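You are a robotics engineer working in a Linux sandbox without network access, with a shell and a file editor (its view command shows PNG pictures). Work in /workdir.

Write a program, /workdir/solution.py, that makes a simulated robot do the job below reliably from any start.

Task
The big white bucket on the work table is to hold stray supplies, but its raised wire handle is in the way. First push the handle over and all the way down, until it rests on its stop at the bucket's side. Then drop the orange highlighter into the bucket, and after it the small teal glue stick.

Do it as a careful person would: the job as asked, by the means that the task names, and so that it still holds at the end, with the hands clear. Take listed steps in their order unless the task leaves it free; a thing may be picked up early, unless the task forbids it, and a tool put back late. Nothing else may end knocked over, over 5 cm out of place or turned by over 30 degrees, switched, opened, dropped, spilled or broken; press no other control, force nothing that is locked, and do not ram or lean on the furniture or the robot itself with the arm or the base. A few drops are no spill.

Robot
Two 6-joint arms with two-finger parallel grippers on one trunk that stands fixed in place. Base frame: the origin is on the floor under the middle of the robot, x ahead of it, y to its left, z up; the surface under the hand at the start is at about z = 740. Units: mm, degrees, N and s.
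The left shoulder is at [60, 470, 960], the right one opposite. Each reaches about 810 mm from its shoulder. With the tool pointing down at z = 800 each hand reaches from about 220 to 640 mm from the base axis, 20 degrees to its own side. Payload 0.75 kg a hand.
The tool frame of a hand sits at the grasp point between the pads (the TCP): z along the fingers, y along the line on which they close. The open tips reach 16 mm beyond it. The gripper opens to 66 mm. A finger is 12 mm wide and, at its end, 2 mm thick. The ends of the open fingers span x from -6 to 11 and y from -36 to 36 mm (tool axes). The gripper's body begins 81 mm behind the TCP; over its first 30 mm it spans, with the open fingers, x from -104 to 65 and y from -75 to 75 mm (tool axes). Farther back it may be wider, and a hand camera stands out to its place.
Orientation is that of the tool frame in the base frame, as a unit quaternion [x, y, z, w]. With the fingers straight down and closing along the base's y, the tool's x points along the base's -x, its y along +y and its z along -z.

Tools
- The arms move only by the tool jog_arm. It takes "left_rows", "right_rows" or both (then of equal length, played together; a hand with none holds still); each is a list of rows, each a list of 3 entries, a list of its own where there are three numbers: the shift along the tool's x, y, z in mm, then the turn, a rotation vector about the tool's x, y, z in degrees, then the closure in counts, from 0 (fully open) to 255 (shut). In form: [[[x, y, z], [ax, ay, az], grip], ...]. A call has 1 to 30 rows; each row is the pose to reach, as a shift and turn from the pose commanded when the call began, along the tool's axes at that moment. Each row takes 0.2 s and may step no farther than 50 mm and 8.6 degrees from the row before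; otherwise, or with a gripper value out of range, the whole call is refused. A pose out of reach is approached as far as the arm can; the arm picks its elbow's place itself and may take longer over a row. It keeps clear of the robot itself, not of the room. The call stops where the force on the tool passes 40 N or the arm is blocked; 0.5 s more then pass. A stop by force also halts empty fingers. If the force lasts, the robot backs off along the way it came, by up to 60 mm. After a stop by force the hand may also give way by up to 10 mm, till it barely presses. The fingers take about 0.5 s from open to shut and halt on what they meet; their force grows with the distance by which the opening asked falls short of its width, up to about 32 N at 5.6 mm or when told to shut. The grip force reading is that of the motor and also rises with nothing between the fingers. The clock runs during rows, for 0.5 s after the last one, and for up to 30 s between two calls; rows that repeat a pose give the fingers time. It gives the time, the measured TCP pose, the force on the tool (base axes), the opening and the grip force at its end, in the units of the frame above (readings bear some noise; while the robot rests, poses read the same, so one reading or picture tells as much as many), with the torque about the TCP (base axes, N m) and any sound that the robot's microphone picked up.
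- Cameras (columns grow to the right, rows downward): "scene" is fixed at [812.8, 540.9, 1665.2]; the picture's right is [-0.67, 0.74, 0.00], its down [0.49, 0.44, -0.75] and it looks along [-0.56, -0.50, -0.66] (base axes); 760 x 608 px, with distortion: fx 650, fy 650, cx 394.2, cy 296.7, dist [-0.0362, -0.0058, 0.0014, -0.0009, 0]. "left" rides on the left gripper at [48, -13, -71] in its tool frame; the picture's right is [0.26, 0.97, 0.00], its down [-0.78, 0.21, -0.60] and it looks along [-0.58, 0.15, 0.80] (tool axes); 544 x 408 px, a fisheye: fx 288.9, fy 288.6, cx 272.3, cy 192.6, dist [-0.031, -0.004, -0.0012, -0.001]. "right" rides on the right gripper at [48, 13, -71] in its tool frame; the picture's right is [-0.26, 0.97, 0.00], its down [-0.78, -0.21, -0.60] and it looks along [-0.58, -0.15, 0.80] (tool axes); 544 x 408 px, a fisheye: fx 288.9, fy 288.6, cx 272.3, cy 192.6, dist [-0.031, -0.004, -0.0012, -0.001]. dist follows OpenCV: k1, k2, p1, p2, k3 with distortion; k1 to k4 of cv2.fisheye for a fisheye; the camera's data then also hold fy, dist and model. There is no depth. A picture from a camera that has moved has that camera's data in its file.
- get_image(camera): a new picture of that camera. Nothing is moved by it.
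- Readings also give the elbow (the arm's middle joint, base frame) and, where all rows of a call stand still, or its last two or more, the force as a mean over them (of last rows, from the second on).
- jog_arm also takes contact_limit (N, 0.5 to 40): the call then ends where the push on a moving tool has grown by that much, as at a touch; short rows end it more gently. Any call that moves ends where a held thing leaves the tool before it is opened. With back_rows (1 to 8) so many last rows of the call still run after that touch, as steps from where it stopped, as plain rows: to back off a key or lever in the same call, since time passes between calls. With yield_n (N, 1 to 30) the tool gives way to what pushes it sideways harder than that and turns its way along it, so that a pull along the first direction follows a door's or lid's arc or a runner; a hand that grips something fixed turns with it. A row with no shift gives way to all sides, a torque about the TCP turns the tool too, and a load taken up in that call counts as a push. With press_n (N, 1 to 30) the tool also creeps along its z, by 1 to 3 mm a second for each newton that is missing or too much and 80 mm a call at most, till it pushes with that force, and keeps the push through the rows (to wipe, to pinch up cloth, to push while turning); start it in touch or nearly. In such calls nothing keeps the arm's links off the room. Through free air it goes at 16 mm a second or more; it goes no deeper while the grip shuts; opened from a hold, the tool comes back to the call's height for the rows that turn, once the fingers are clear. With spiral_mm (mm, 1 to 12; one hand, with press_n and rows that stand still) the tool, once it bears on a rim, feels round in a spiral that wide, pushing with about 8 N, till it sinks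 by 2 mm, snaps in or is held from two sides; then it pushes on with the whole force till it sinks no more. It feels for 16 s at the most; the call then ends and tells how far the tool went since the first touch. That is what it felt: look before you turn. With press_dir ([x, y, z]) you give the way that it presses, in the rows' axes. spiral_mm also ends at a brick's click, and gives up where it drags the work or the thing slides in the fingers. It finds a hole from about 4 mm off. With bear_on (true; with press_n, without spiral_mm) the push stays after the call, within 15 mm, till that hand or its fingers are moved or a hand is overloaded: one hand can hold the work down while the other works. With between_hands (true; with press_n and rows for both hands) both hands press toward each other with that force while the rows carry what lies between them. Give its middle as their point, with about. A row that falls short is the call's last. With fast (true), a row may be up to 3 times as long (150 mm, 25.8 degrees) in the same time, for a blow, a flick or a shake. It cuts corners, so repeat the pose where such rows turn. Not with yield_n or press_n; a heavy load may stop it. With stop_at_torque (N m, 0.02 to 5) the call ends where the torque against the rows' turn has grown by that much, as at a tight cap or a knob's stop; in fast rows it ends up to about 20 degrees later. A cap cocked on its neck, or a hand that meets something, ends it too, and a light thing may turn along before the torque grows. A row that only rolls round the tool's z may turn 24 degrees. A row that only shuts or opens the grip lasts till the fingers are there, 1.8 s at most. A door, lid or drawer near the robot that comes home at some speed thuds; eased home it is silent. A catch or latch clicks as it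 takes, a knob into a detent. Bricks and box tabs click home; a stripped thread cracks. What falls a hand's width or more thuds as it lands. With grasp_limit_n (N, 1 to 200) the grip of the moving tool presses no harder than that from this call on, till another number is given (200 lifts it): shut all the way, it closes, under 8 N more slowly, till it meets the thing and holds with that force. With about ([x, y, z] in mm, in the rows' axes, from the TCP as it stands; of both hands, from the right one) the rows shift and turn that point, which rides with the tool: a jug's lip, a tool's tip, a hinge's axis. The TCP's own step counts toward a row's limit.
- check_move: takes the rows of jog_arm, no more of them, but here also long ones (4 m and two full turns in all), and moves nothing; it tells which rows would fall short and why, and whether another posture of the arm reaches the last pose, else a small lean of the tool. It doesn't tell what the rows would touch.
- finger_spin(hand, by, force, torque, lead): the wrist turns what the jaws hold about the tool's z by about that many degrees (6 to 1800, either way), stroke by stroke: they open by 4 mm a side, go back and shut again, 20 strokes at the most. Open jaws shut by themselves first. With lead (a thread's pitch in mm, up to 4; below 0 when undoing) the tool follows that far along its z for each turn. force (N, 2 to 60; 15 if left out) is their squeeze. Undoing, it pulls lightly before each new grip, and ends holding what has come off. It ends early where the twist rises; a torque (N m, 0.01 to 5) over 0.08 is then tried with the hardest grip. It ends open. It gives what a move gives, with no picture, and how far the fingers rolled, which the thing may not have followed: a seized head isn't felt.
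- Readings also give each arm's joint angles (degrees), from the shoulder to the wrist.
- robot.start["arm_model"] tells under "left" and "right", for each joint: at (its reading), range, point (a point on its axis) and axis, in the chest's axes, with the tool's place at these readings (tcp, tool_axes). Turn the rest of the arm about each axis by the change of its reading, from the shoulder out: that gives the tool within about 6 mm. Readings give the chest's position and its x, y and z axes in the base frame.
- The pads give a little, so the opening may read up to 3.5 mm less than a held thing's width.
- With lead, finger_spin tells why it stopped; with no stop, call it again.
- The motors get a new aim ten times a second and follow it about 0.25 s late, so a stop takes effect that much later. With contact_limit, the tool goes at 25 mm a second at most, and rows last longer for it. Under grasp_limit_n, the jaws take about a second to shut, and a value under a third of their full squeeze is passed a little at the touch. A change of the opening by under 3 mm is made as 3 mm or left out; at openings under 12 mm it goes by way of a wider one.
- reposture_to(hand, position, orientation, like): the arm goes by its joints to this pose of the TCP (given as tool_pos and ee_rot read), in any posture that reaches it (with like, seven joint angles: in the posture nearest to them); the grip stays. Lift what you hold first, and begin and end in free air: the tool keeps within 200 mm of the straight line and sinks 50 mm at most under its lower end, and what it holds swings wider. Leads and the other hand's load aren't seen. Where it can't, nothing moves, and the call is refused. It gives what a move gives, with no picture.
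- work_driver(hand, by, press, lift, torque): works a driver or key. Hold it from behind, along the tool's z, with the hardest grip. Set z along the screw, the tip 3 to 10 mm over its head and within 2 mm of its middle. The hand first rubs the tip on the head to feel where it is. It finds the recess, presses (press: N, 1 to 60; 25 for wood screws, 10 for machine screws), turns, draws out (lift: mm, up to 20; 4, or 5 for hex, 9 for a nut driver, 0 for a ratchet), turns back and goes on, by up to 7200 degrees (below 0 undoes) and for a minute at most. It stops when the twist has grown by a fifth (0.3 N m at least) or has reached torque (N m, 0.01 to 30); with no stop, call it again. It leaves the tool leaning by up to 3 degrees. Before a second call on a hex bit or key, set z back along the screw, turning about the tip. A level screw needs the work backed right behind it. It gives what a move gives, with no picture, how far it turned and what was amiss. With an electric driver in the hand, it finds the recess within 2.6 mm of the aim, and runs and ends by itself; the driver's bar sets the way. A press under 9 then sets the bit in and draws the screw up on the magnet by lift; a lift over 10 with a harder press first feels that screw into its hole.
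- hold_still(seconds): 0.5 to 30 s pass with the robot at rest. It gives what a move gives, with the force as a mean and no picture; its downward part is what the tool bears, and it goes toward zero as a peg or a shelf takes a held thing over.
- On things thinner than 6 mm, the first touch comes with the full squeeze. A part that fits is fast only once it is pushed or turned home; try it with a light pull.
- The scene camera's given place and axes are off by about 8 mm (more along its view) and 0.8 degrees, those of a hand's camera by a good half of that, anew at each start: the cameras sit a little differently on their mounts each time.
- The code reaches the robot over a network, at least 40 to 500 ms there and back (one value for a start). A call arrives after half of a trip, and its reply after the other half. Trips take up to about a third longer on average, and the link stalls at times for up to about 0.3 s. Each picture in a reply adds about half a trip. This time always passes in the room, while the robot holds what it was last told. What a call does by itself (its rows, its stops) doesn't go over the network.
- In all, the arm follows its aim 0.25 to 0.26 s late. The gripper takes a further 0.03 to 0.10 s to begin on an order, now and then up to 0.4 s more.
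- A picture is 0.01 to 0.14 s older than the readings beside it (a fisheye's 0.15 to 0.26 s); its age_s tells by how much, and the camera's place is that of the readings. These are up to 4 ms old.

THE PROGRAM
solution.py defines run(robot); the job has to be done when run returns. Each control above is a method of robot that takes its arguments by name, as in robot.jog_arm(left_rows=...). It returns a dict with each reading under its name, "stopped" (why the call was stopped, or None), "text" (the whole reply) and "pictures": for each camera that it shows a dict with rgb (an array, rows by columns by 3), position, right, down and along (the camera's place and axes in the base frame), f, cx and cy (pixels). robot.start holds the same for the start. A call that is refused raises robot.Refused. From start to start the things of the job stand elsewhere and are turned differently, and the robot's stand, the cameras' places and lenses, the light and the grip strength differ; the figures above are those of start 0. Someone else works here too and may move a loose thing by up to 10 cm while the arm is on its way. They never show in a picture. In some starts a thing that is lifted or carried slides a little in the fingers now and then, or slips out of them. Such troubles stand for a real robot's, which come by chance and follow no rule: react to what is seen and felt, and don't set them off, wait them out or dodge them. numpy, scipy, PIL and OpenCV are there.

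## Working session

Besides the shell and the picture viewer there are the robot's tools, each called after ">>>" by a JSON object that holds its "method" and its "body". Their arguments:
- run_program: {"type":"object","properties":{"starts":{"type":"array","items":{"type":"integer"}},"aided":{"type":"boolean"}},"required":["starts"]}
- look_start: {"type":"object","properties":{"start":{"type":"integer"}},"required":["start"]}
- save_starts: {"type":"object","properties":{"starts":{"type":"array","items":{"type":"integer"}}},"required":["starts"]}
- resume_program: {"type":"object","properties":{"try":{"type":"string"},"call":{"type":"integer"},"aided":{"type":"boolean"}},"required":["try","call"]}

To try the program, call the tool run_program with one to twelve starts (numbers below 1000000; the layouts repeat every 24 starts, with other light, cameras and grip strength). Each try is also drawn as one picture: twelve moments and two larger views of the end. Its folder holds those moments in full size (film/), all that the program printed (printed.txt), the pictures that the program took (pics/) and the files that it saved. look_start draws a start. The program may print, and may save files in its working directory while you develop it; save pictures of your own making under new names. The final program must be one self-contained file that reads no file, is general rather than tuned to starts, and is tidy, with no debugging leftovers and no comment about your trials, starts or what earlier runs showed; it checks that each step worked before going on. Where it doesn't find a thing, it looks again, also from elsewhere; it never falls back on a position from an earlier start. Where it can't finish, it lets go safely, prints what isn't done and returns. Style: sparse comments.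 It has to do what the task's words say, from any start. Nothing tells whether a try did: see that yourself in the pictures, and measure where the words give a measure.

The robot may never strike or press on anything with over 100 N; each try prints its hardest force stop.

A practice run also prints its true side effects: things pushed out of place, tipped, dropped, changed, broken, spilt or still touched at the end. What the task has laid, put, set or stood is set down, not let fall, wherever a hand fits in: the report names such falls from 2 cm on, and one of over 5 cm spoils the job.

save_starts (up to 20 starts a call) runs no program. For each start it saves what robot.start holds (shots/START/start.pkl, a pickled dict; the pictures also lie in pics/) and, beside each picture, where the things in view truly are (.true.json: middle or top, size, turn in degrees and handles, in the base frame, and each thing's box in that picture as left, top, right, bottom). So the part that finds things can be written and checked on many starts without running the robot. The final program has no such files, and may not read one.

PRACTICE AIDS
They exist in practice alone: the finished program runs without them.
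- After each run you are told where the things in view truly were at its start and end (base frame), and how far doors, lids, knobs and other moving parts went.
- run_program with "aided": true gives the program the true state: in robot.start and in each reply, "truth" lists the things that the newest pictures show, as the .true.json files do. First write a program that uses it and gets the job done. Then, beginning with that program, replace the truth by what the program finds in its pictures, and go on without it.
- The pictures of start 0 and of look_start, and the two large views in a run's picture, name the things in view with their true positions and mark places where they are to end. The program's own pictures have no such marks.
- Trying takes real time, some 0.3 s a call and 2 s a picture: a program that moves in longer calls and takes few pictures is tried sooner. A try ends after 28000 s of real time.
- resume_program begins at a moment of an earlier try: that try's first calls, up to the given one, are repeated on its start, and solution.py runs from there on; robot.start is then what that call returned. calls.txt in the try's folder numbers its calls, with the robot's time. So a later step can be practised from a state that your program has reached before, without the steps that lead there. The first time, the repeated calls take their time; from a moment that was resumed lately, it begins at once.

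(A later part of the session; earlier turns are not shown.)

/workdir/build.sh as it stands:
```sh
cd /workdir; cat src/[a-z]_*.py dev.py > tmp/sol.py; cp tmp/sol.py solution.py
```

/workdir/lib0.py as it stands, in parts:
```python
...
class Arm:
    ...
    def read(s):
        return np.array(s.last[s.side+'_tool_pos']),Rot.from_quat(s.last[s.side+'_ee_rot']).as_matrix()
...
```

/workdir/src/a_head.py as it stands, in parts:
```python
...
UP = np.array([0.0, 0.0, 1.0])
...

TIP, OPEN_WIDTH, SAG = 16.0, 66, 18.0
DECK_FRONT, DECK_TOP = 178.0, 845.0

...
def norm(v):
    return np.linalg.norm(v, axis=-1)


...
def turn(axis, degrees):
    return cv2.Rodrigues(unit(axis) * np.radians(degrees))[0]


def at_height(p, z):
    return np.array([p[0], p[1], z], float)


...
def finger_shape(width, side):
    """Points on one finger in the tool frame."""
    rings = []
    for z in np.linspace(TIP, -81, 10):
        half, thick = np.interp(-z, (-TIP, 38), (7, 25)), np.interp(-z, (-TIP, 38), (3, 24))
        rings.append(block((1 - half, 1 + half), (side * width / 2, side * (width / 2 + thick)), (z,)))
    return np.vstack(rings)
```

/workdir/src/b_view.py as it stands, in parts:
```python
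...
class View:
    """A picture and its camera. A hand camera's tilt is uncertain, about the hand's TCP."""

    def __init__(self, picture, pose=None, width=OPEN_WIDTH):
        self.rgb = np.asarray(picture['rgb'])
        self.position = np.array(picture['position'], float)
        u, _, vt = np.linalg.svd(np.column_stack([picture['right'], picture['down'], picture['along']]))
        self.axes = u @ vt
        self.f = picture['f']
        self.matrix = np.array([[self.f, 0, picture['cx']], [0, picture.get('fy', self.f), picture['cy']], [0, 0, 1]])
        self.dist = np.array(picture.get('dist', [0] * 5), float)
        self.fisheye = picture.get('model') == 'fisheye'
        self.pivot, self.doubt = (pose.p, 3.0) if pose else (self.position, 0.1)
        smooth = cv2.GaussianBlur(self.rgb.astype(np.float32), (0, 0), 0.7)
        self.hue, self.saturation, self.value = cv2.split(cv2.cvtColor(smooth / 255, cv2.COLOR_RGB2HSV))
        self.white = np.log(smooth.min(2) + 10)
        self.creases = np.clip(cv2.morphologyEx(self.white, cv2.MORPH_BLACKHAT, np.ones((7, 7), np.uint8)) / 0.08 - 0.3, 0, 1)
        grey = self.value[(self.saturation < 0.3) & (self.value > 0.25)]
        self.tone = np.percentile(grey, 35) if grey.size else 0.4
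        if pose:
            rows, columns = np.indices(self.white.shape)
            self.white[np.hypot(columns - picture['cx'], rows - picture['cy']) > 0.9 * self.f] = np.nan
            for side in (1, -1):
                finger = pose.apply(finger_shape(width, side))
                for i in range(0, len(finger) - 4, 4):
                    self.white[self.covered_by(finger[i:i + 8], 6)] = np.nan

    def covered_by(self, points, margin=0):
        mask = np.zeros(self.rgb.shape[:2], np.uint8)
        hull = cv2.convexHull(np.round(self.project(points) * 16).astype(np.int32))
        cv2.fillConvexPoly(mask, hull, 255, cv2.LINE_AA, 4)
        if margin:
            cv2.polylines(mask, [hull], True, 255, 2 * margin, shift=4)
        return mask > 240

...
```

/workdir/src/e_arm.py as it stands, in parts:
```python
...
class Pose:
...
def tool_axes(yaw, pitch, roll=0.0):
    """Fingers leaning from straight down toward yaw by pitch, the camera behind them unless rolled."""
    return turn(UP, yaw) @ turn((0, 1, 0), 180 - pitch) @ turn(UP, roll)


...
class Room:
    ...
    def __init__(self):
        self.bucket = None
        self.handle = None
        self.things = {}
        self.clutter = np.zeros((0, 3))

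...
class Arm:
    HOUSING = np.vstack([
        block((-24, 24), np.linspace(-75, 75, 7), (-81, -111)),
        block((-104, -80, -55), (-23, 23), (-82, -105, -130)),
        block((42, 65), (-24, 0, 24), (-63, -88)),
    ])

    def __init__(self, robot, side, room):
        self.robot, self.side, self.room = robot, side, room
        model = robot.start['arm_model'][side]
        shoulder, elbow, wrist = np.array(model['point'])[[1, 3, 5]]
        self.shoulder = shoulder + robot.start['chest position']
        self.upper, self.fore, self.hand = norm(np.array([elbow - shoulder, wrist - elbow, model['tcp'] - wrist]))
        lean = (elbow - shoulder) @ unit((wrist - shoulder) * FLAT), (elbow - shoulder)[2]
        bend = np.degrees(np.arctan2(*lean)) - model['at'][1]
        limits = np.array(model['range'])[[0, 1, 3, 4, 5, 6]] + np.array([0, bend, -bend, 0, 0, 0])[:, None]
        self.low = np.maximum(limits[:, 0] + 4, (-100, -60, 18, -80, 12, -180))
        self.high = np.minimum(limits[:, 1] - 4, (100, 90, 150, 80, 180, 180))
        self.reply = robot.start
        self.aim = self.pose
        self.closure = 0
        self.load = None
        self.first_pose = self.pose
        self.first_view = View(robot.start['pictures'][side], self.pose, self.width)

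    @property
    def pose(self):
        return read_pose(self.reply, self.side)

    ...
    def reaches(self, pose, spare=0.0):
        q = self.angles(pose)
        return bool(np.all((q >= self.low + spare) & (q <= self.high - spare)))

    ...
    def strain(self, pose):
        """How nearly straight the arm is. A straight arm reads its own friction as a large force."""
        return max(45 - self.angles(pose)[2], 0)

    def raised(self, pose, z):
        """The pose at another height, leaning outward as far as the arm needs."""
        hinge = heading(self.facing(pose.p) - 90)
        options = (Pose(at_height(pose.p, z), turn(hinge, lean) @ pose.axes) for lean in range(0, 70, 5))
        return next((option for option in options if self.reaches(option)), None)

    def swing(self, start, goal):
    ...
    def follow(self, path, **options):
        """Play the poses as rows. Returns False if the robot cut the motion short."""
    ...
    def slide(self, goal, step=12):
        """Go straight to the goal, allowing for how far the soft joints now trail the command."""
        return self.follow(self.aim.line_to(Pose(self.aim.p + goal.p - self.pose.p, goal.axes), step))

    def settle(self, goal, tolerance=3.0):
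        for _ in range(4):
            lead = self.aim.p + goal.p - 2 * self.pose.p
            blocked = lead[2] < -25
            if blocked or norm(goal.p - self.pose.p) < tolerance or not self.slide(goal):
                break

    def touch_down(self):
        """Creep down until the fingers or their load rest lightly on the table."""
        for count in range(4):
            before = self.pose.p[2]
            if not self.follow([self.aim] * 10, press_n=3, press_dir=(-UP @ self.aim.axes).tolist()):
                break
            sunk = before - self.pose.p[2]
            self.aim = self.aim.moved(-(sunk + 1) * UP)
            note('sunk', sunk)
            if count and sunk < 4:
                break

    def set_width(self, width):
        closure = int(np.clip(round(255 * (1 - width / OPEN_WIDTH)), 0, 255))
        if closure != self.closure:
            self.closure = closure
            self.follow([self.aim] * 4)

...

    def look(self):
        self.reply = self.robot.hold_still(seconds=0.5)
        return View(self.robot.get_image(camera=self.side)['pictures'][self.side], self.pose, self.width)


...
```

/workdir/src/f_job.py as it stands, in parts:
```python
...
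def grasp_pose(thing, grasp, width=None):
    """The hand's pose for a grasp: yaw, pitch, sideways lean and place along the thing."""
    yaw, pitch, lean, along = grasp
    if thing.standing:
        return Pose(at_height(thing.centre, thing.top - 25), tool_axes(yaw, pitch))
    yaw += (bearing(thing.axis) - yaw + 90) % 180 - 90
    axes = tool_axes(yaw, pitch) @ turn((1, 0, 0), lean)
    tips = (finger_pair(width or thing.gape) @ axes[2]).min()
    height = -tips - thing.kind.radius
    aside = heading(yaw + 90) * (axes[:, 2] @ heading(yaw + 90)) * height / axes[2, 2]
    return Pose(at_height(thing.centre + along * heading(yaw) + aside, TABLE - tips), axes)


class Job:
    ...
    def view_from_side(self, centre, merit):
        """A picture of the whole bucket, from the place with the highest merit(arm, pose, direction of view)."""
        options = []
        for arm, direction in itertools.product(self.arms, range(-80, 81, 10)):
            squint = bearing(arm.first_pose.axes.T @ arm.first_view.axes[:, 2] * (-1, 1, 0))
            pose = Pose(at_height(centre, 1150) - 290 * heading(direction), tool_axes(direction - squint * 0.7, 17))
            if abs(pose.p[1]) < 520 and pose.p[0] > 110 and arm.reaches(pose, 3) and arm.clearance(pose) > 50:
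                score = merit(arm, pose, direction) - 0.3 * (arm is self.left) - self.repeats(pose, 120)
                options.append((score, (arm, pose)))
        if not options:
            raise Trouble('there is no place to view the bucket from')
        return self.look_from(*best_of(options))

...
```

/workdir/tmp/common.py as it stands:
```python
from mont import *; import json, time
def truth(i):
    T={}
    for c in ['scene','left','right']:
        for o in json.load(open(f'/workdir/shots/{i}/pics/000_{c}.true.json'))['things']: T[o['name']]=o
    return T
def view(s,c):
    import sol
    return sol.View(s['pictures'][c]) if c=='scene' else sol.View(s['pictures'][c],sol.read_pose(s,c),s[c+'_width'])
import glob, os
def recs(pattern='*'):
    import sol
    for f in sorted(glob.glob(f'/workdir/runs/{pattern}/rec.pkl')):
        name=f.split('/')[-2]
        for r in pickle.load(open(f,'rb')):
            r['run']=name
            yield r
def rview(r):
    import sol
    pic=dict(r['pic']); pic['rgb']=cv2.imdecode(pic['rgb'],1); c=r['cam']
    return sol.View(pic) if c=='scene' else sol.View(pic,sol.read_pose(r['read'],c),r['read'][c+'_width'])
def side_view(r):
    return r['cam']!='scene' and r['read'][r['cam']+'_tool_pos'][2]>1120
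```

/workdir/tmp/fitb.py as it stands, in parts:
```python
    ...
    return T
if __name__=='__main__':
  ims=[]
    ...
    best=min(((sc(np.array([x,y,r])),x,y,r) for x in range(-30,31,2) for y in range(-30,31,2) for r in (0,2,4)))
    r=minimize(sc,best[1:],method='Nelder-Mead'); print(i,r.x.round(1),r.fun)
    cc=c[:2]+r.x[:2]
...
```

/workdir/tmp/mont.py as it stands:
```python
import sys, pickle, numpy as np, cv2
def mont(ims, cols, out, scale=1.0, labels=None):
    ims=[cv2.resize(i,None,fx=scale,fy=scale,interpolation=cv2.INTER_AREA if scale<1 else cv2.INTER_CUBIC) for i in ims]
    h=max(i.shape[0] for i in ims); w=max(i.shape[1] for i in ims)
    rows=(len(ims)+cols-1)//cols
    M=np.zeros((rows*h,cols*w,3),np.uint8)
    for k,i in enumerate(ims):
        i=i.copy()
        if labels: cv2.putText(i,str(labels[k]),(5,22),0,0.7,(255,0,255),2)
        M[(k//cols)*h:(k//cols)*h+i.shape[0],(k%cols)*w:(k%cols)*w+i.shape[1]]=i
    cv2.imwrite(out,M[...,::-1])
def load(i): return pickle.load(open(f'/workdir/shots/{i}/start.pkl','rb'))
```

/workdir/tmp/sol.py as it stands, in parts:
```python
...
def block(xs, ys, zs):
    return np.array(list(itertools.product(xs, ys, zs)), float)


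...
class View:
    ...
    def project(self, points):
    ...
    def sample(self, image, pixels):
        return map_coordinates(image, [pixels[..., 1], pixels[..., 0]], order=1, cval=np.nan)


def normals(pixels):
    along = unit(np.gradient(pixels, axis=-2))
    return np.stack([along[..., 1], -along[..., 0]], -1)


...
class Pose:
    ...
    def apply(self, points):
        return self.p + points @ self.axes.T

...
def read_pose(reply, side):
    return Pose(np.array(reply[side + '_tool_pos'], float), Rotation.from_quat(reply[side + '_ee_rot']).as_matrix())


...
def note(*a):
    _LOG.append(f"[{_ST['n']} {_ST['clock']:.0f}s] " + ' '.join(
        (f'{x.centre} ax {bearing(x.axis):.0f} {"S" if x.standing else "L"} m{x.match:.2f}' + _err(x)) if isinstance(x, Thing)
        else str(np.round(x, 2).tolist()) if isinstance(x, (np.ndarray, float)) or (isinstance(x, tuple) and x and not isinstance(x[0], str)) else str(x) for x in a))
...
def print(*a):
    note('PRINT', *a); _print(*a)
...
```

View /workdir/tmp/m.png

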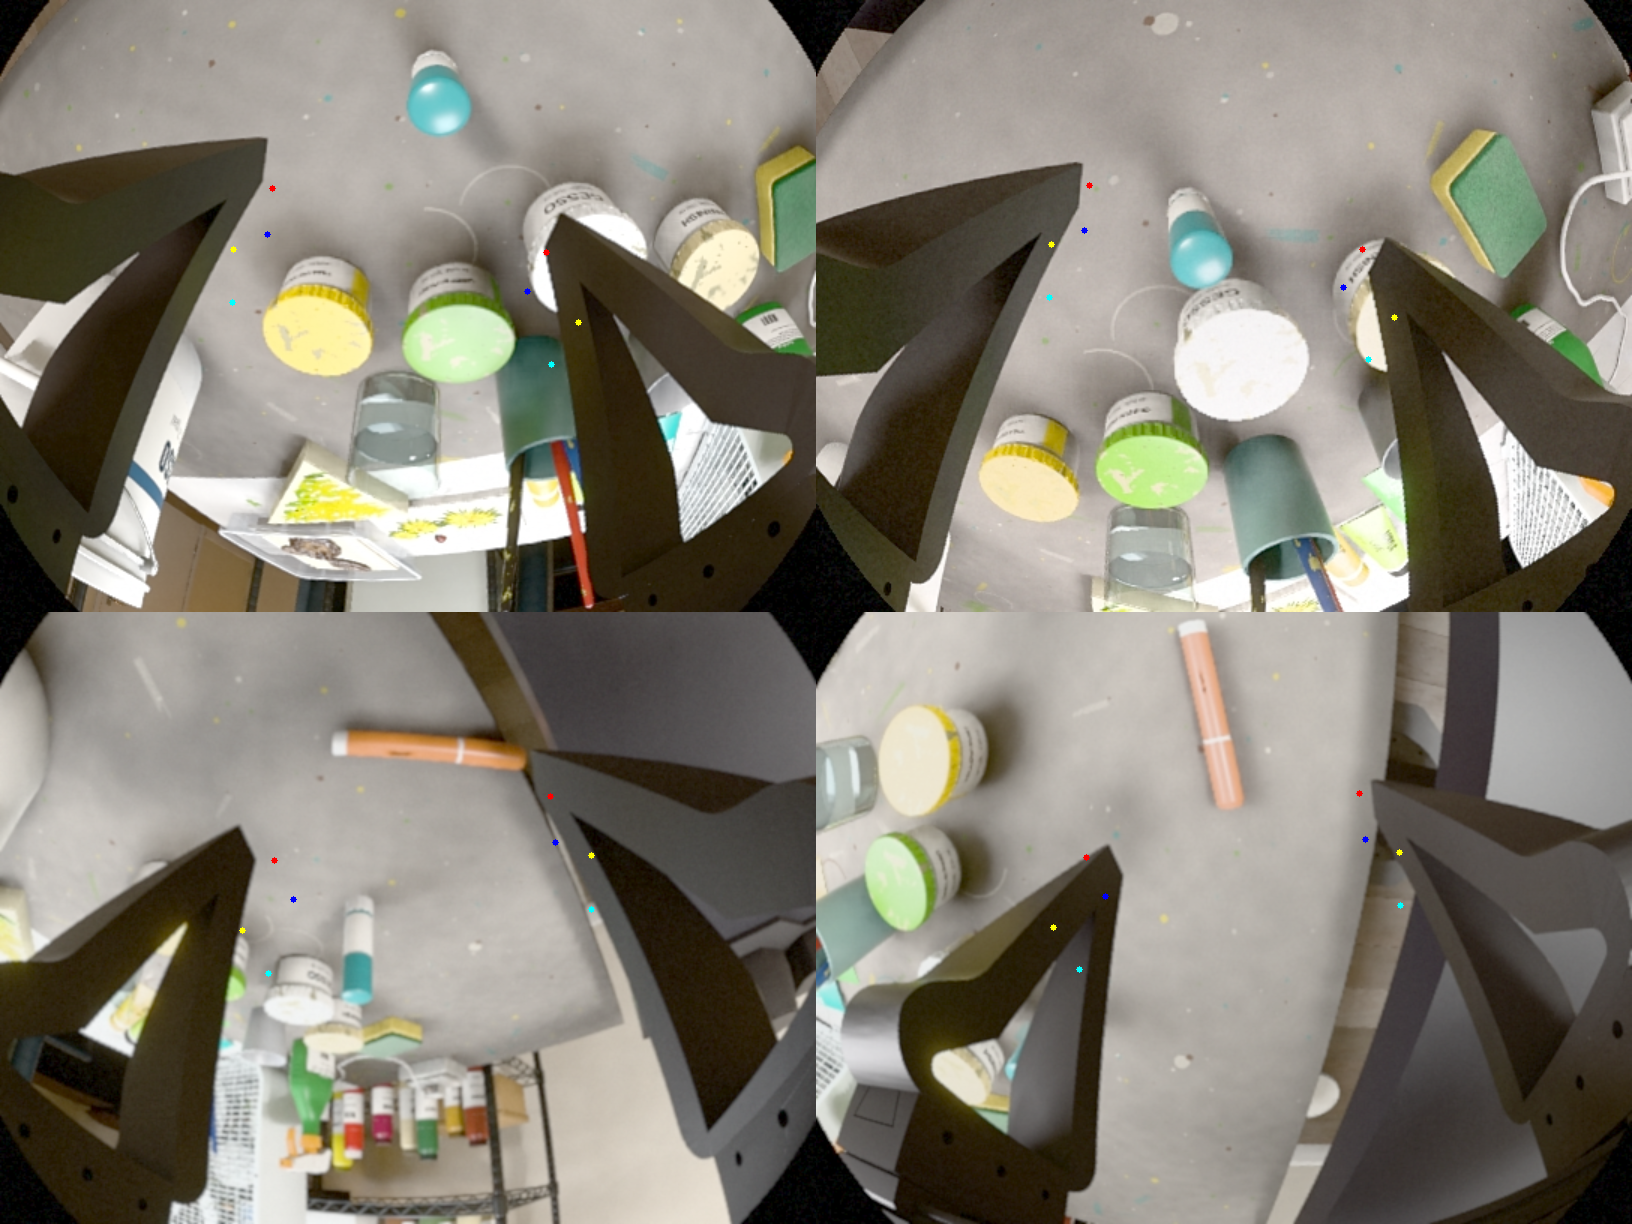

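```bash
cd /workdir/tmp && cat > t23.py <<'E'
from common import *; import sol, itertools
from scipy.optimize import minimize
np.set_printoptions(precision=1,suppress=True,linewidth=200)
data={}
for r in recs('0*'):
    if r['cam']=='scene': continue
    c=r['cam']; w=r['read'][c+'_width']
    k=(int(r['run'].split('start')[1]),c)
    if w<40 or len(data.get(k,[]))>=8: continue
    data.setdefault(k,[]).append((rview(r),sol.read_pose(r['read'],c),w))
for k in data:
    s=load(k[0]); data[k].insert(0,(view(s,k[1]),sol.read_pose(s,k[1]),s[k[1]+'_width']))
slim={k:[(v,P,w) for v,P,w in L] for k,L in data.items()}
for L in slim.values():
    for v,P,w in L:
        v.shade=np.log(v.value+0.03).astype(np.float16); v.rgb=None; v.hue=v.saturation=v.value=v.white=v.creases=None
pickle.dump(slim,open('fing.pkl','wb')); print({k:len(v) for k,v in slim.items()})
E
python t23.py; cat > t24.py <<'E'
from common import *; import sol, itertools
from scipy.optimize import minimize
np.set_printoptions(precision=1,suppress=True,linewidth=200)
data=pickle.load(open('fing.pkl','rb'))
for L in data.values():
    for v,P,w in L: v.shade=v.shade.astype(np.float32)
def edges(m,w):
    hi,lo,a,b,c=m
    out=[]
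    for s in (1,-1):
        E=[np.linspace((hi+b,w/2+2+c,-6),(hi,w/2+2,16),12)[:-1],np.linspace((hi,w/2,16),(lo,w/2,16),6)[1:-1],np.linspace((lo,w/2,16),(lo-a,w/2,-35),14)[1:]]
        out+=[(e*(1,s,1),s) for e in E]
    return out
def score(v,P,w,m,T,k=2.0):
    tot=0;n=0
    for e,s in edges(m,w):
        px=v.project(P.apply(e-T[:,None])); nn=sol.normals(px)*s*k
        d=v.sample(v.shade,px+nn)-v.sample(v.shade,px-nn)
        tot=tot+np.tanh(np.abs(np.nan_to_num(d))/0.7).sum(-1); n+=len(e)
    return tot/n
def fit(L,m,t0=None):
    t=np.zeros(3) if t0 is None else t0
    for rng,st,k in (((14,2,3),) if t0 is None else ())+((2,0.5,1.5),):
        g=np.arange(-rng,rng+.01,st); T=t+sol.block(g,g,g)
        sc=sum(score(*x,m,T,k) for x in L)/len(L); t=T[sc.argmax()]
    return t,sc.max()
if __name__=='__main__':
    m=np.array([8,-4,8,5,10.]); ts={k:None for k in data}
    for it in range(6):
        res={k:fit(L[:4],m,ts[k] if it>1 else None) for k,L in data.items()}
        ts={k:r[0] for k,r in res.items()}
        A=np.array(list(ts.values())); print(m,np.mean([r[1] for r in res.values()]).round(3),'mean',A.mean(0),'sd',A.std(0),flush=True)
        f=lambda m:-np.mean([score(*x,m,ts[k][None],2.5 if it<2 else 1.5)[0] for k,L in data.items() for x in L[:2]])
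        m=minimize(f,m,method='Nelder-Mead',options=dict(maxfev=120,initial_simplex=np.vstack([m,m+2*np.eye(5)]))).x
    for k,L in data.items(): print(k,res[k][0],round(res[k][1],2),[fit([x],m)[0].tolist() for x in L[:4]])
E
time python t24.py
```

```text
{(0, 'right'): 9, (0, 'left'): 8, (1, 'right'): 9, (1, 'left'): 2, (12, 'right'): 7, (12, 'left'): 9, (17, 'right'): 9, (17, 'left'): 9, (18, 'right'): 9, (18, 'left'): 9, (2, 'right'): 9, (2, 'left'): 9, (7, 'right'): 9, (7, 'left'): 9, (3, 'right'): 4, (3, 'left'): 9, (10, 'right'): 9, (10, 'left'): 4, (15, 'right'): 9, (15, 'left'): 9, (16, 'right'): 9, (22, 'right'): 4, (22, 'left'): 9, (23, 'right'): 5, (23, 'left'): 4, (5, 'right'): 4, (5, 'left'): 2, (6, 'right'): 9, (6, 'left'): 4, (9, 'right'): 9, (9, 'left'): 6}
[ 8. -4.  8.  5. 10.] 0.576 mean [-2.   0.5  3.4] sd [4.1 3.1 5.2]
[ 8.6 -2.4  9.9  4.3  9.2] 0.622 mean [-1.7  0.5  2.4] sd [4.  3.1 5.1]
[ 8.5 -1.6 10.7  4.6  8.6] 0.643 mean [-1.4  0.6  1.6] sd [4. 3. 5.]
[ 8.4 -1.  11.2  4.8  8.2] 0.65 mean [-1.3  0.6  1.2] sd [4.  2.9 5.2]
[ 8.4 -0.7 11.5  4.8  8.2] 0.651 mean [-1.3  0.6  1.1] sd [4.  3.  5.2]
[ 8.4 -0.7 11.5  4.8  8.3] 0.651 mean [-1.2  0.6  1. ] sd [4.  2.9 5.3]
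(0, 'right') [ 0.5  4.5 -7.5] 0.61 [[4.0, 2.5, -14.0], [0.5, 4.0, -7.0], [0.5, 4.0, -7.0], [0.0, 5.0, -7.0]]
(0, 'left') [ 1.  -3.   7.5] 0.7 [[1.0, -3.0, 8.0], [0.0, -2.0, 10.0], [1.0, -3.5, 8.0], [0.5, -2.5, 8.5]]
(1, 'right') [0.5 2.5 5. ] 0.64 [[1.5, 4.0, 1.0], [0.5, 2.5, 5.5], [0.5, 2.5, 4.5], [0.0, 2.0, 6.5]]
(1, 'left') [-3.5  1.   6. ] 0.65 [[1.0, 3.5, -4.5], [-6.5, 4.0, 12.5]]
(12, 'right') [1.  2.5 8.5] 0.65 [[1.0, 2.5, 8.5], [2.5, 2.0, 3.0], [1.0, 2.5, 9.0], [1.0, 2.5, 10.0]]
(12, 'left') [ 4.5 -2.5 11. ] 0.67 [[5.0, -2.5, 10.5], [4.5, -2.5, 11.0], [4.5, -3.0, 10.5], [4.5, -2.5, 10.5]]
(17, 'right') [-1.   5.5 -1.5] 0.65 [[-6.5, 5.5, 14.0], [-1.0, 5.0, 0.0], [-1.0, 5.5, -1.5], [-1.0, 4.5, 0.0]]
(17, 'left') [  6.  -2. -11.] 0.7 [[5.5, -2.0, -10.5], [4.0, 1.5, 0.0], [6.5, -2.0, -11.5], [6.5, -2.0, -11.5]]
(18, 'right') [ 1.  -1.  -1.5] 0.61 [[-4.5, -1.0, 14.0], [2.5, 1.0, -6.0], [2.0, 0.0, -5.5], [3.0, 0.5, -6.0]]
(18, 'left') [2.5 4.5 2. ] 0.71 [[2.5, 4.5, 2.5], [0.0, 7.0, 10.5], [2.5, 4.0, 1.5], [2.5, 4.5, 2.0]]
(2, 'right') [4.5 3.5 0. ] 0.69 [[4.5, 3.0, 0.0], [4.5, 3.5, 0.0], [5.0, 4.0, -0.5], [4.5, 3.5, 0.5]]
(2, 'left') [-5.5  1.   8. ] 0.76 [[-5.0, 1.0, 6.0], [-6.0, 1.5, 10.0], [-5.5, 1.0, 8.0], [-5.5, 0.5, 7.5]]
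(7, 'right') [-1.5  1.  -3.5] 0.67 [[-6.0, 1.5, 11.0], [-6.0, 2.5, 10.0], [-2.0, 1.0, -2.5], [-2.0, 1.0, -3.0]]
(7, 'left') [2.  0.5 2.5] 0.74 [[2.0, 0.5, 1.5], [-1.0, 4.0, 9.0], [2.0, 0.5, 2.5], [2.0, 0.5, 2.0]]
(3, 'right') [ 3.  -1.5 -1. ] 0.61 [[3.0, -1.5, -1.5], [3.0, -1.5, -0.5], [4.0, -1.5, -1.0], [2.5, -1.5, -0.5]]
(3, 'left') [-2.5  0.5 -4.5] 0.62 [[-2.5, 0.5, -5.0], [-3.0, 0.5, -4.0], [-2.5, 0.5, -3.0], [-5.5, 2.0, 3.5]]
(10, 'right') [-3.5  1.   1. ] 0.61 [[-3.0, 1.0, 0.0], [-4.0, 0.5, 1.0], [-3.0, 1.0, 1.0], [-8.0, 2.0, 15.0]]
(10, 'left') [-3.  3. -4.] 0.7 [[-3.5, 3.5, -3.0], [-3.5, 3.0, -3.5], [-3.0, 3.0, -2.0], [-3.5, 3.0, -3.0]]
(15, 'right') [-9.5  2.5  2.5] 0.59 [[-13.0, 3.5, 16.0], [-9.5, 2.5, 2.0], [-9.5, 2.5, 2.5], [-5.0, 0.0, -9.0]]
(15, 'left') [-9.5  2.5  2. ] 0.74 [[-9.0, 2.5, 1.5], [-11.5, 6.0, 10.0], [-9.5, 2.5, 2.0], [-9.5, 2.5, 2.0]]
(16, 'right') [-2.   3.5  4.5] 0.5 [[-1.5, 3.5, 3.5], [-1.5, 4.0, 4.5], [-3.5, 8.0, 13.5], [3.0, 1.5, -8.0]]
(22, 'right') [-4.5  1.5 -6. ] 0.63 [[-2.5, 0.0, -13.5], [-4.5, 1.5, -6.5], [-7.0, -2.5, 4.0], [-5.0, 1.5, -4.5]]
(22, 'left') [ 3.5  1.  -2.5] 0.53 [[2.5, 2.0, 0.5], [2.5, 2.5, 1.0], [9.0, 2.0, -16.0], [2.5, 1.0, 0.0]]
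(23, 'right') [-8.  -1.5 -5. ] 0.68 [[-8.0, -1.5, -4.5], [-8.5, -1.5, -4.5], [-8.0, -2.0, -4.5], [-8.0, -2.0, -4.5]]
(23, 'left') [ 1. -1.  4.] 0.68 [[0.5, -0.5, 4.5], [1.0, -0.5, 4.0], [1.0, -1.0, 4.0], [1.0, -1.0, 4.0]]
(5, 'right') [-5.5 -8.5  7. ] 0.63 [[-6.0, -8.5, 7.5], [-5.0, -7.5, 6.0], [-5.0, -8.0, 6.0], [-4.5, -9.5, 3.5]]
(5, 'left') [-4.   3.5  2.5] 0.6 [[-4.0, 3.5, 2.0], [-7.0, 6.5, 9.5]]
(6, 'right') [-2.  -1.5  4. ] 0.6 [[-2.0, -1.5, 3.5], [-1.5, -1.0, 3.5], [-2.0, -2.0, 6.0], [-2.0, -1.5, 4.0]]
(6, 'left') [ 0.5  1.  -1. ] 0.7 [[0.5, 1.0, 0.0], [0.5, 1.0, -1.5], [0.0, 1.5, 0.0], [0.0, 1.5, -0.5]]
(9, 'right') [ 1.5 -5.5 -5.5] 0.67 [[1.5, -5.5, -5.5], [1.0, -5.0, -5.0], [1.5, -6.0, -4.5], [1.5, -6.0, -5.0]]
(9, 'left') [-5.5  0.   8. ] 0.68 [[-5.5, 0.0, 8.5], [-5.5, 0.5, 8.0], [-6.0, 0.5, 9.0], [-5.5, 0.0, 8.0]]
real	0m47.747s
user	0m46.707s
sys	0m1.220s
```

```bash
cd /workdir && cat > tmp/ed.py <<'E'
def sub(path, pairs):
    path='/workdir/'+path
    s=open(path).read()
    for a,b in pairs:
        assert s.count(a)==1,(path,a,s.count(a))
        s=s.replace(a,b)
    open(path,'w').write(s)
def between(path,a,b,new):
    path='/workdir/'+path
    s=open(path).read(); i=s.index(a); j=s.index(b,i)
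    open(path,'w').write(s[:i]+new+s[j:])
E
cd tmp && python - <<'E'
from ed import *
sub('src/a_head.py',[
("TIP, OPEN_WIDTH, SAG = 16.0, 66, 18.0\n","TIP, PAD_X, OPEN_WIDTH, SAG = 16.0, 3.5, 66, 18.0\n"),
("block((1 - half, 1 + half),","block((PAD_X - half, PAD_X + half),"),
("    return np.vstack(rings)\n",'''    return np.vstack(rings)


def finger_edges(width, side):
    """The outer edge, the end and the inner edge of one finger, as the hand camera sees them."""
    edges = (np.linspace((13.2, 10.3, -6), (8.4, 2, TIP), 12)[:-1], np.linspace((8.4, 0, TIP), (-0.7, 0, TIP), 6)[1:-1],
             np.linspace((-0.7, 0, TIP), (-12.2, 0, -35), 14)[1:])
    return [(edge + (0, width / 2, 0)) * (1, side, 1) for edge in edges]
'''),
])
sub('src/b_view.py',[
("    def __init__(self, picture, pose=None, width=OPEN_WIDTH):","    def __init__(self, picture):"),
("        self.pivot, self.doubt = (pose.p, 3.0) if pose else (self.position, 0.1)\n","        self.pivot, self.doubt = self.position, 0.1\n"),
])
between('src/b_view.py',"        if pose:\n","    def covered_by",'''
    def finger_match(self, pose, width, shifts):
        """How well the picture shows the fingers' edges, for each shift of the camera on its mount."""
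        shade = np.log(self.value + 0.03)
        steps = []
        for side in (1, -1):
            for edge in finger_edges(width, side):
                pixels = self.project(pose.apply(edge - shifts[:, None]))
                out = 2.5 * side * normals(pixels)
                steps.append(np.nan_to_num(self.sample(shade, pixels + out) - self.sample(shade, pixels - out)))
        steps = np.tanh(np.hstack(steps) / 0.7)
        return np.maximum(steps, -0.3 * steps).mean(1)

    def ride_on(self, pose, width, shift):
        """Put the camera in its true place on the hand, and blank the fingers and the lens's rim."""
        self.position = self.position + pose.axes @ shift
        self.pivot, self.doubt = pose.p, 3.0
        rows, columns = np.indices(self.white.shape)
        self.white[np.hypot(columns - self.matrix[0, 2], rows - self.matrix[1, 2]) > 0.9 * self.f] = np.nan
        for side in (1, -1):
            finger = pose.apply(finger_shape(width, side))
            for i in range(0, len(finger) - 4, 4):
                self.white[self.covered_by(finger[i:i + 8], 6)] = np.nan
        return self

''')
sub('src/e_arm.py',[
('''        block((42, 65), (-24, 0, 24), (-63, -88)),
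    ])
''','''        block((42, 65), (-24, 0, 24), (-63, -88)),
    ])
    MOUNT_SHIFTS = block(range(-14, 15, 2), range(-12, 13, 2), range(-16, 17, 2))
'''),
('''        self.first_view = View(robot.start['pictures'][side], self.pose, self.width)
''','''        self.mount_match = -(norm(self.MOUNT_SHIFTS) / 45) ** 2
        self.first_view = self.view(robot.start['pictures'][side])
'''),
('''    def look(self):
        self.reply = self.robot.hold_still(seconds=0.5)
        return View(self.robot.get_image(camera=self.side)['pictures'][self.side], self.pose, self.width)
''','''    def view(self, picture):
        """Every picture of the open fingers helps to tell where the camera sits on the hand."""
        view = View(picture)
        if self.width > 40:
            self.mount_match += view.finger_match(self.pose, self.width, self.MOUNT_SHIFTS)
        return view.ride_on(self.pose, self.width, self.MOUNT_SHIFTS[self.mount_match.argmax()])

    def look(self):
        self.reply = self.robot.hold_still(seconds=0.5)
        return self.view(self.robot.get_image(camera=self.side)['pictures'][self.side])
'''),
('''        options = (Pose(at_height(pose.p, z), turn(hinge, lean) @ pose.axes) for lean in range(0, 70, 5))
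        return next((option for option in options if self.reaches(option)), None)
''','''        options = []
        for lean in range(0, 70, 5):
            option = Pose(at_height(pose.p, z), turn(hinge, lean) @ pose.axes)
            if self.reaches(option):
                options.append(option)
                if self.strain(option) < 3:
                    break
        return min(options, key=self.strain, default=None)
'''),
])
between('src/e_arm.py',"    def settle(self","    def set_width",'''    def settle(self, goal, tolerance=3.0):
        """Close in on the goal. The height is let be within a few millimetres, as friction only makes it hunt."""
        for _ in range(4):
            error = goal.p - self.pose.p
            error[2] *= abs(error[2]) > 5
            blocked = self.aim.p[2] - self.pose.p[2] < -20 and error[2] < 0
            if blocked or norm(error) < tolerance or not self.slide(Pose(self.pose.p + error, goal.axes)):
                break

    def touch_down(self):
        """Creep down until the fingers or their load rest lightly on the table."""
        for count in range(4):
            before = self.pose.p[2]
            if not self.follow([self.aim] * 10, press_n=3, press_dir=(-UP @ self.aim.axes).tolist()):
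                break
            self.aim = Pose(at_height(self.aim.p, self.pose.p[2] - 5), self.aim.axes)
            note('sunk', before - self.pose.p[2])
            if count and before - self.pose.p[2] < 4:
                break

''')
sub('src/f_job.py',[
('''        return Pose(at_height(thing.centre, thing.top - 25), tool_axes(yaw, pitch))
''','''        axes = tool_axes(yaw, pitch)
        return Pose(at_height(thing.centre, thing.top - 25) - PAD_X * axes[:, 0], axes)
'''),
])
sub('tmp/common.py',[
("    return sol.View(s['pictures'][c]) if c=='scene' else sol.View(s['pictures'][c],sol.read_pose(s,c),s[c+'_width'])",
 "    return sol.View(s['pictures'][c]) if c=='scene' else sol.View(s['pictures'][c]).ride_on(sol.read_pose(s,c),s[c+'_width'],np.zeros(3))"),
("    return sol.View(pic) if c=='scene' else sol.View(pic,sol.read_pose(r['read'],c),r['read'][c+'_width'])",
 """    v=sol.View(pic)
    if c=='scene': return v
    P,w=sol.read_pose(r['read'],c),r['read'][c+'_width']; S=sol.Arm.MOUNT_SHIFTS; k=(r['run'],c)
    if k not in MOUNT:
        a=sol.View(pic); MOUNT[k]=-(sol.norm(S)/45)**2
    if w>40: MOUNT[k]=MOUNT[k]+v.finger_match(P,w,S)
    return v.ride_on(P,w,S[MOUNT[k].argmax()])
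MOUNT={}"""),
])
E
cd .. && sh build.sh && cd tmp && cat > t25.py <<'E'
from common import *; import sol
np.set_printoptions(precision=0,suppress=True,linewidth=200)
data=pickle.load(open('fing.pkl','rb')); S=sol.Arm.MOUNT_SHIFTS
for k,L in data.items():
    sc=-(sol.norm(S)/45)**2; out=[]; t=time.time()
    for v,P,w in L[:6]:
        v.value=np.exp(v.shade.astype(np.float32))-0.03
        sc=sc+v.finger_match(P,w,S); out.append(str(S[sc.argmax()]))
    print(k,*out,'%.2f'%(sc.max()/len(out)),'%.2fs'%((time.time()-t)/len(out)))
E
python t25.py
```

```text
(0, 'right') [ 8.  0. 10.] [10. -2.  2.] [10. -2.  2.] [ 0.  4. -6.] [ 0.  4. -6.] [ 0.  4. -6.] 0.24 0.04s
(0, 'left') [2. 2. 4.] [2. 2. 4.] [ 0. -2. 10.] [ 0. -2. 10.] [ 0. -2. 10.] [ 0. -2. 10.] 0.22 0.05s
(1, 'right') [  0. -10.  -2.] [ 6.  0. -6.] [ 6.  0. -6.] [ 4.  6. 14.] [ 6.  0. -6.] [  6.   2. -12.] 0.23 0.04s
(1, 'left') [ 0.  4. -6.] [-2.  2.  0.] 0.23 0.04s
(12, 'right') [4. 0. 4.] [ 0.  2. 10.] [ 0.  2. 10.] [ 0.  2. 10.] [ 0.  2. 10.] [ 0.  2. 10.] 0.23 0.04s
(12, 'left') [-6. -4. -2.] [ 6. -2.  8.] [ 4. -2. 12.] [ 4. -2. 12.] [ 4. -2. 12.] [ 4. -2. 12.] 0.23 0.04s
(17, 'right') [-2. 12.  4.] [-2.  2.  6.] [12. 10.  6.] [10. -2.  6.] [14. 12.  4.] [10. -2.  6.] 0.22 0.04s
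(17, 'left') [ 2.  2. -2.] [  6.  -2. -10.] [  6.  -2. -10.] [  6.  -2. -10.] [  6.  -2. -10.] [  6.  -2. -10.] 0.23 0.04s
(18, 'right') [2. 6. 0.] [ 2.  0. -4.] [ 2.  0. -4.] [ 2.  0. -4.] [ 2.  0. -4.] [ 2.  0. -4.] 0.24 0.04s
(18, 'left') [2. 4. 0.] [2. 4. 2.] [2. 4. 2.] [2. 4. 2.] [2. 4. 2.] [2. 4. 2.] 0.24 0.04s
(2, 'right') [4. 2. 2.] [4. 2. 2.] [4. 2. 2.] [4. 2. 2.] [4. 2. 2.] [4. 2. 2.] 0.23 0.04s
(2, 'left') [-4.  2.  4.] [-4.  2.  4.] [-4.  2.  4.] [-6.  2. 10.] [-6.  2. 10.] [-6.  2. 10.] 0.21 0.04s
(7, 'right') [10.  8.  0.] [ 4. 12.  0.] [12.  8. 10.] [12.  8. 10.] [12.  8. 12.] [12.  8. 12.] 0.25 0.04s
(7, 'left') [2. 0. 2.] [2. 0. 2.] [2. 0. 2.] [2. 0. 2.] [2. 0. 2.] [2. 0. 2.] 0.24 0.04s
(3, 'right') [ 2. -2.  0.] [ 4. -2. -4.] [ 4. -2. -2.] [ 4. -2. -2.] 0.22 0.04s
(3, 'left') [-2.  0. -6.] [-2.  0. -6.] [-2.  0. -6.] [-2.  0. -6.] [-2.  0. -6.] [-2.  0. -6.] 0.23 0.04s
(10, 'right') [-4.  0.  2.] [-4.  0.  2.] [-4.  0.  2.] [-4.  0.  2.] [-4.  0.  2.] [-4.  0.  2.] 0.23 0.04s
(10, 'left') [-4.  8. -4.] [-4.  4. -2.] [-4.  4. -2.] [-4.  4. -2.] 0.24 0.04s
(15, 'right') [ 6. 10.  4.] [ 4. 12.  8.] [ 4. 12.  8.] [ 4. 12.  8.] [ 4. 12.  8.] [-10.   2.   4.] 0.20 0.04s
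(15, 'left') [8. 2. 2.] [6. 2. 2.] [6. 2. 0.] [-8.  4. -2.] [-8.  4. -2.] [-8.  4. -2.] 0.21 0.04s
(16, 'right') [ 4. -6.  0.] [0. 4. 0.] [-2.  4.  4.] [-2.  4.  4.] [-2.  4.  4.] [-2.  4.  4.] 0.21 0.04s
(22, 'right') [10. -4.  2.] [-6.  0. -2.] [8. 6. 6.] [8. 4. 4.] 0.22 0.04s
(22, 'left') [ 4.  6. -2.] [2. 2. 2.] [2. 2. 2.] [2. 2. 2.] [2. 2. 2.] [2. 2. 2.] 0.25 0.04s
(23, 'right') [6. 4. 4.] [6. 4. 0.] [8. 4. 0.] [-8. -2. -4.] [-8. -2. -4.] 0.26 0.04s
(23, 'left') [-2.  8. -2.] [0. 0. 6.] [0. 0. 6.] [ 4. -4. -2.] 0.23 0.04s
(5, 'right') [2. 4. 4.] [-2. -6.  4.] [-2. -6.  4.] [-4. -8.  8.] 0.23 0.04s
(5, 'left') [-4.  4. -4.] [-4.  4.  2.] 0.25 0.04s
(6, 'right') [-2. -2.  4.] [-2. -2.  4.] [-2. -2.  4.] [-2. -2.  4.] [-2. -2.  4.] [-2. -2.  4.] 0.22 0.04s
(6, 'left') [0. 2. 2.] [0. 2. 0.] [0. 2. 0.] [0. 2. 0.] 0.24 0.04s
(9, 'right') [ 2. -6. -6.] [ 0. -6. -2.] [ 2. -6. -6.] [ 2. -6. -6.] [ 2. -6. -6.] [ 2. -6. -4.] 0.22 0.04s
(9, 'left') [-4.  2.  2.] [-2.  2.  0.] [-2.  2.  0.] [-6.  0.  8.] [-6.  0.  8.] [-6.  0.  8.] 0.23 0.04s
```

```bash
cd /workdir && sed -i 's/out = 2.5 \* side \* normals(pixels)/out = -2.5 * side * normals(pixels)/' src/b_view.py && sh build.sh && cd tmp && python t25.py
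```

```text
(0, 'right') [  4.   2. -14.] [ 0.  4. -6.] [ 0.  4. -6.] [ 0.  4. -6.] [ 0.  4. -6.] [ 0.  4. -6.] 0.70 0.04s
(0, 'left') [ 0. -2. 10.] [ 0. -2. 10.] [ 0. -2. 10.] [ 0. -2. 10.] [ 0. -2. 10.] [ 0. -2. 10.] 0.74 0.04s
(1, 'right') [2. 4. 0.] [0. 2. 6.] [0. 2. 6.] [0. 2. 6.] [0. 2. 6.] [0. 2. 6.] 0.66 0.04s
(1, 'left') [-2.  2.  2.] [-4.  2.  8.] 0.63 0.04s
(12, 'right') [2. 2. 6.] [2. 2. 4.] [2. 2. 6.] [ 0.  2. 10.] [ 0.  2. 10.] [ 0.  2. 10.] 0.60 0.03s
(12, 'left') [ 4. -2. 12.] [ 4. -2. 12.] [ 4. -2. 12.] [ 4. -2. 12.] [ 4. -2. 12.] [ 4. -2. 12.] 0.73 0.04s
(17, 'right') [-6.  6. 12.] [-6.  6. 12.] [ 0.  6. -4.] [ 0.  6. -4.] [ 0.  6. -4.] [ 0.  6. -4.] 0.65 0.04s
(17, 'left') [  6.  -2. -10.] [  6.  -2. -10.] [  6.  -2. -10.] [  6.  -2. -10.] [  6.  -2. -10.] [  6.  -2. -10.] 0.75 0.03s
(18, 'right') [ 0. -2.  0.] [ 0. -2.  2.] [ 2.  0. -6.] [ 2.  0. -4.] [ 2.  0. -4.] [ 2.  0. -4.] 0.71 0.03s
(18, 'left') [2. 4. 2.] [4. 4. 0.] [2. 4. 2.] [2. 4. 2.] [2. 4. 2.] [2. 4. 2.] 0.74 0.03s
(2, 'right') [4. 2. 2.] [4. 2. 2.] [4. 2. 2.] [4. 2. 2.] [4. 2. 2.] [4. 2. 2.] 0.73 0.04s
(2, 'left') [-4.  2.  4.] [-6.  2. 10.] [-6.  2. 10.] [-6.  2. 10.] [-6.  2. 10.] [-6.  2. 10.] 0.70 0.04s
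(7, 'right') [-6.  2. 10.] [-6.  2. 10.] [-2.  0. -2.] [-2.  0. -2.] [-2.  0. -2.] [-2.  0. -2.] 0.75 0.03s
(7, 'left') [2. 0. 2.] [2. 0. 2.] [2. 0. 2.] [2. 0. 2.] [2. 0. 2.] [2. 0. 2.] 0.75 0.03s
(3, 'right') [ 2. -2.  0.] [ 2. -2.  2.] [ 4. -2. -2.] [ 4. -2. -2.] 0.65 0.03s
(3, 'left') [-2.  0. -6.] [-2.  0. -6.] [-2.  0. -6.] [-2.  0. -6.] [-2.  0. -6.] [-2.  0. -6.] 0.66 0.03s
(10, 'right') [-2.  0. -2.] [-4.  0.  2.] [-4.  0.  2.] [-4.  0.  2.] [-4.  0.  2.] [-4.  0.  2.] 0.61 0.03s
(10, 'left') [-4.  4. -2.] [-4.  4. -2.] [-4.  4. -2.] [-4.  4. -2.] 0.74 0.03s
(15, 'right') [-8.  2.  2.] [-10.   2.   4.] [-10.   2.   4.] [-10.   2.   4.] [-10.   2.   4.] [-10.   2.   4.] 0.67 0.03s
(15, 'left') [-8.  4. -2.] [-10.   4.   4.] [-10.   4.   4.] [-10.   4.   4.] [-10.   2.   2.] [-10.   2.   2.] 0.68 0.03s
(16, 'right') [-2.  4.  4.] [-2.  4.  4.] [-2.  4.  4.] [-2.  4.  4.] [-2.  4.  4.] [-2.  4.  4.] 0.58 0.03s
(22, 'right') [-6.  2. -2.] [-4.  2. -8.] [-4.  2. -8.] [-4.  2. -8.] 0.65 0.03s
(22, 'left') [2. 2. 2.] [2. 2. 2.] [2. 2. 2.] [2. 2. 2.] [2. 2. 2.] [2. 2. 2.] 0.53 0.03s
(23, 'right') [-8. -2. -4.] [-8. -2. -4.] [-8. -2. -4.] [-8. -2. -4.] [-8. -2. -4.] 0.73 0.03s
(23, 'left') [0. 0. 6.] [0. 0. 6.] [0. 0. 6.] [0. 0. 6.] 0.69 0.04s
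(5, 'right') [-6. -8.  8.] [-6. -8.  8.] [-6. -8.  8.] [-6. -8.  8.] 0.65 0.04s
(5, 'left') [-4.  4.  2.] [-4.  4.  2.] 0.55 0.04s
(6, 'right') [-2. -2.  4.] [-2. -2.  4.] [-2. -2.  4.] [-2. -2.  4.] [-2. -2.  4.] [-2. -2.  4.] 0.69 0.04s
(6, 'left') [ 2.  2. -4.] [0. 2. 0.] [0. 2. 0.] [0. 2. 0.] 0.73 0.04s
(9, 'right') [ 2. -6. -6.] [ 0. -6. -2.] [ 2. -6. -6.] [ 2. -6. -6.] [ 2. -6. -6.] [ 2. -6. -6.] 0.62 0.03s
(9, 'left') [-6.  0. 10.] [-6.  0.  8.] [-6.  0.  8.] [-6.  0.  8.] [-6.  0.  8.] [-6.  0.  8.] 0.73 0.04s
```

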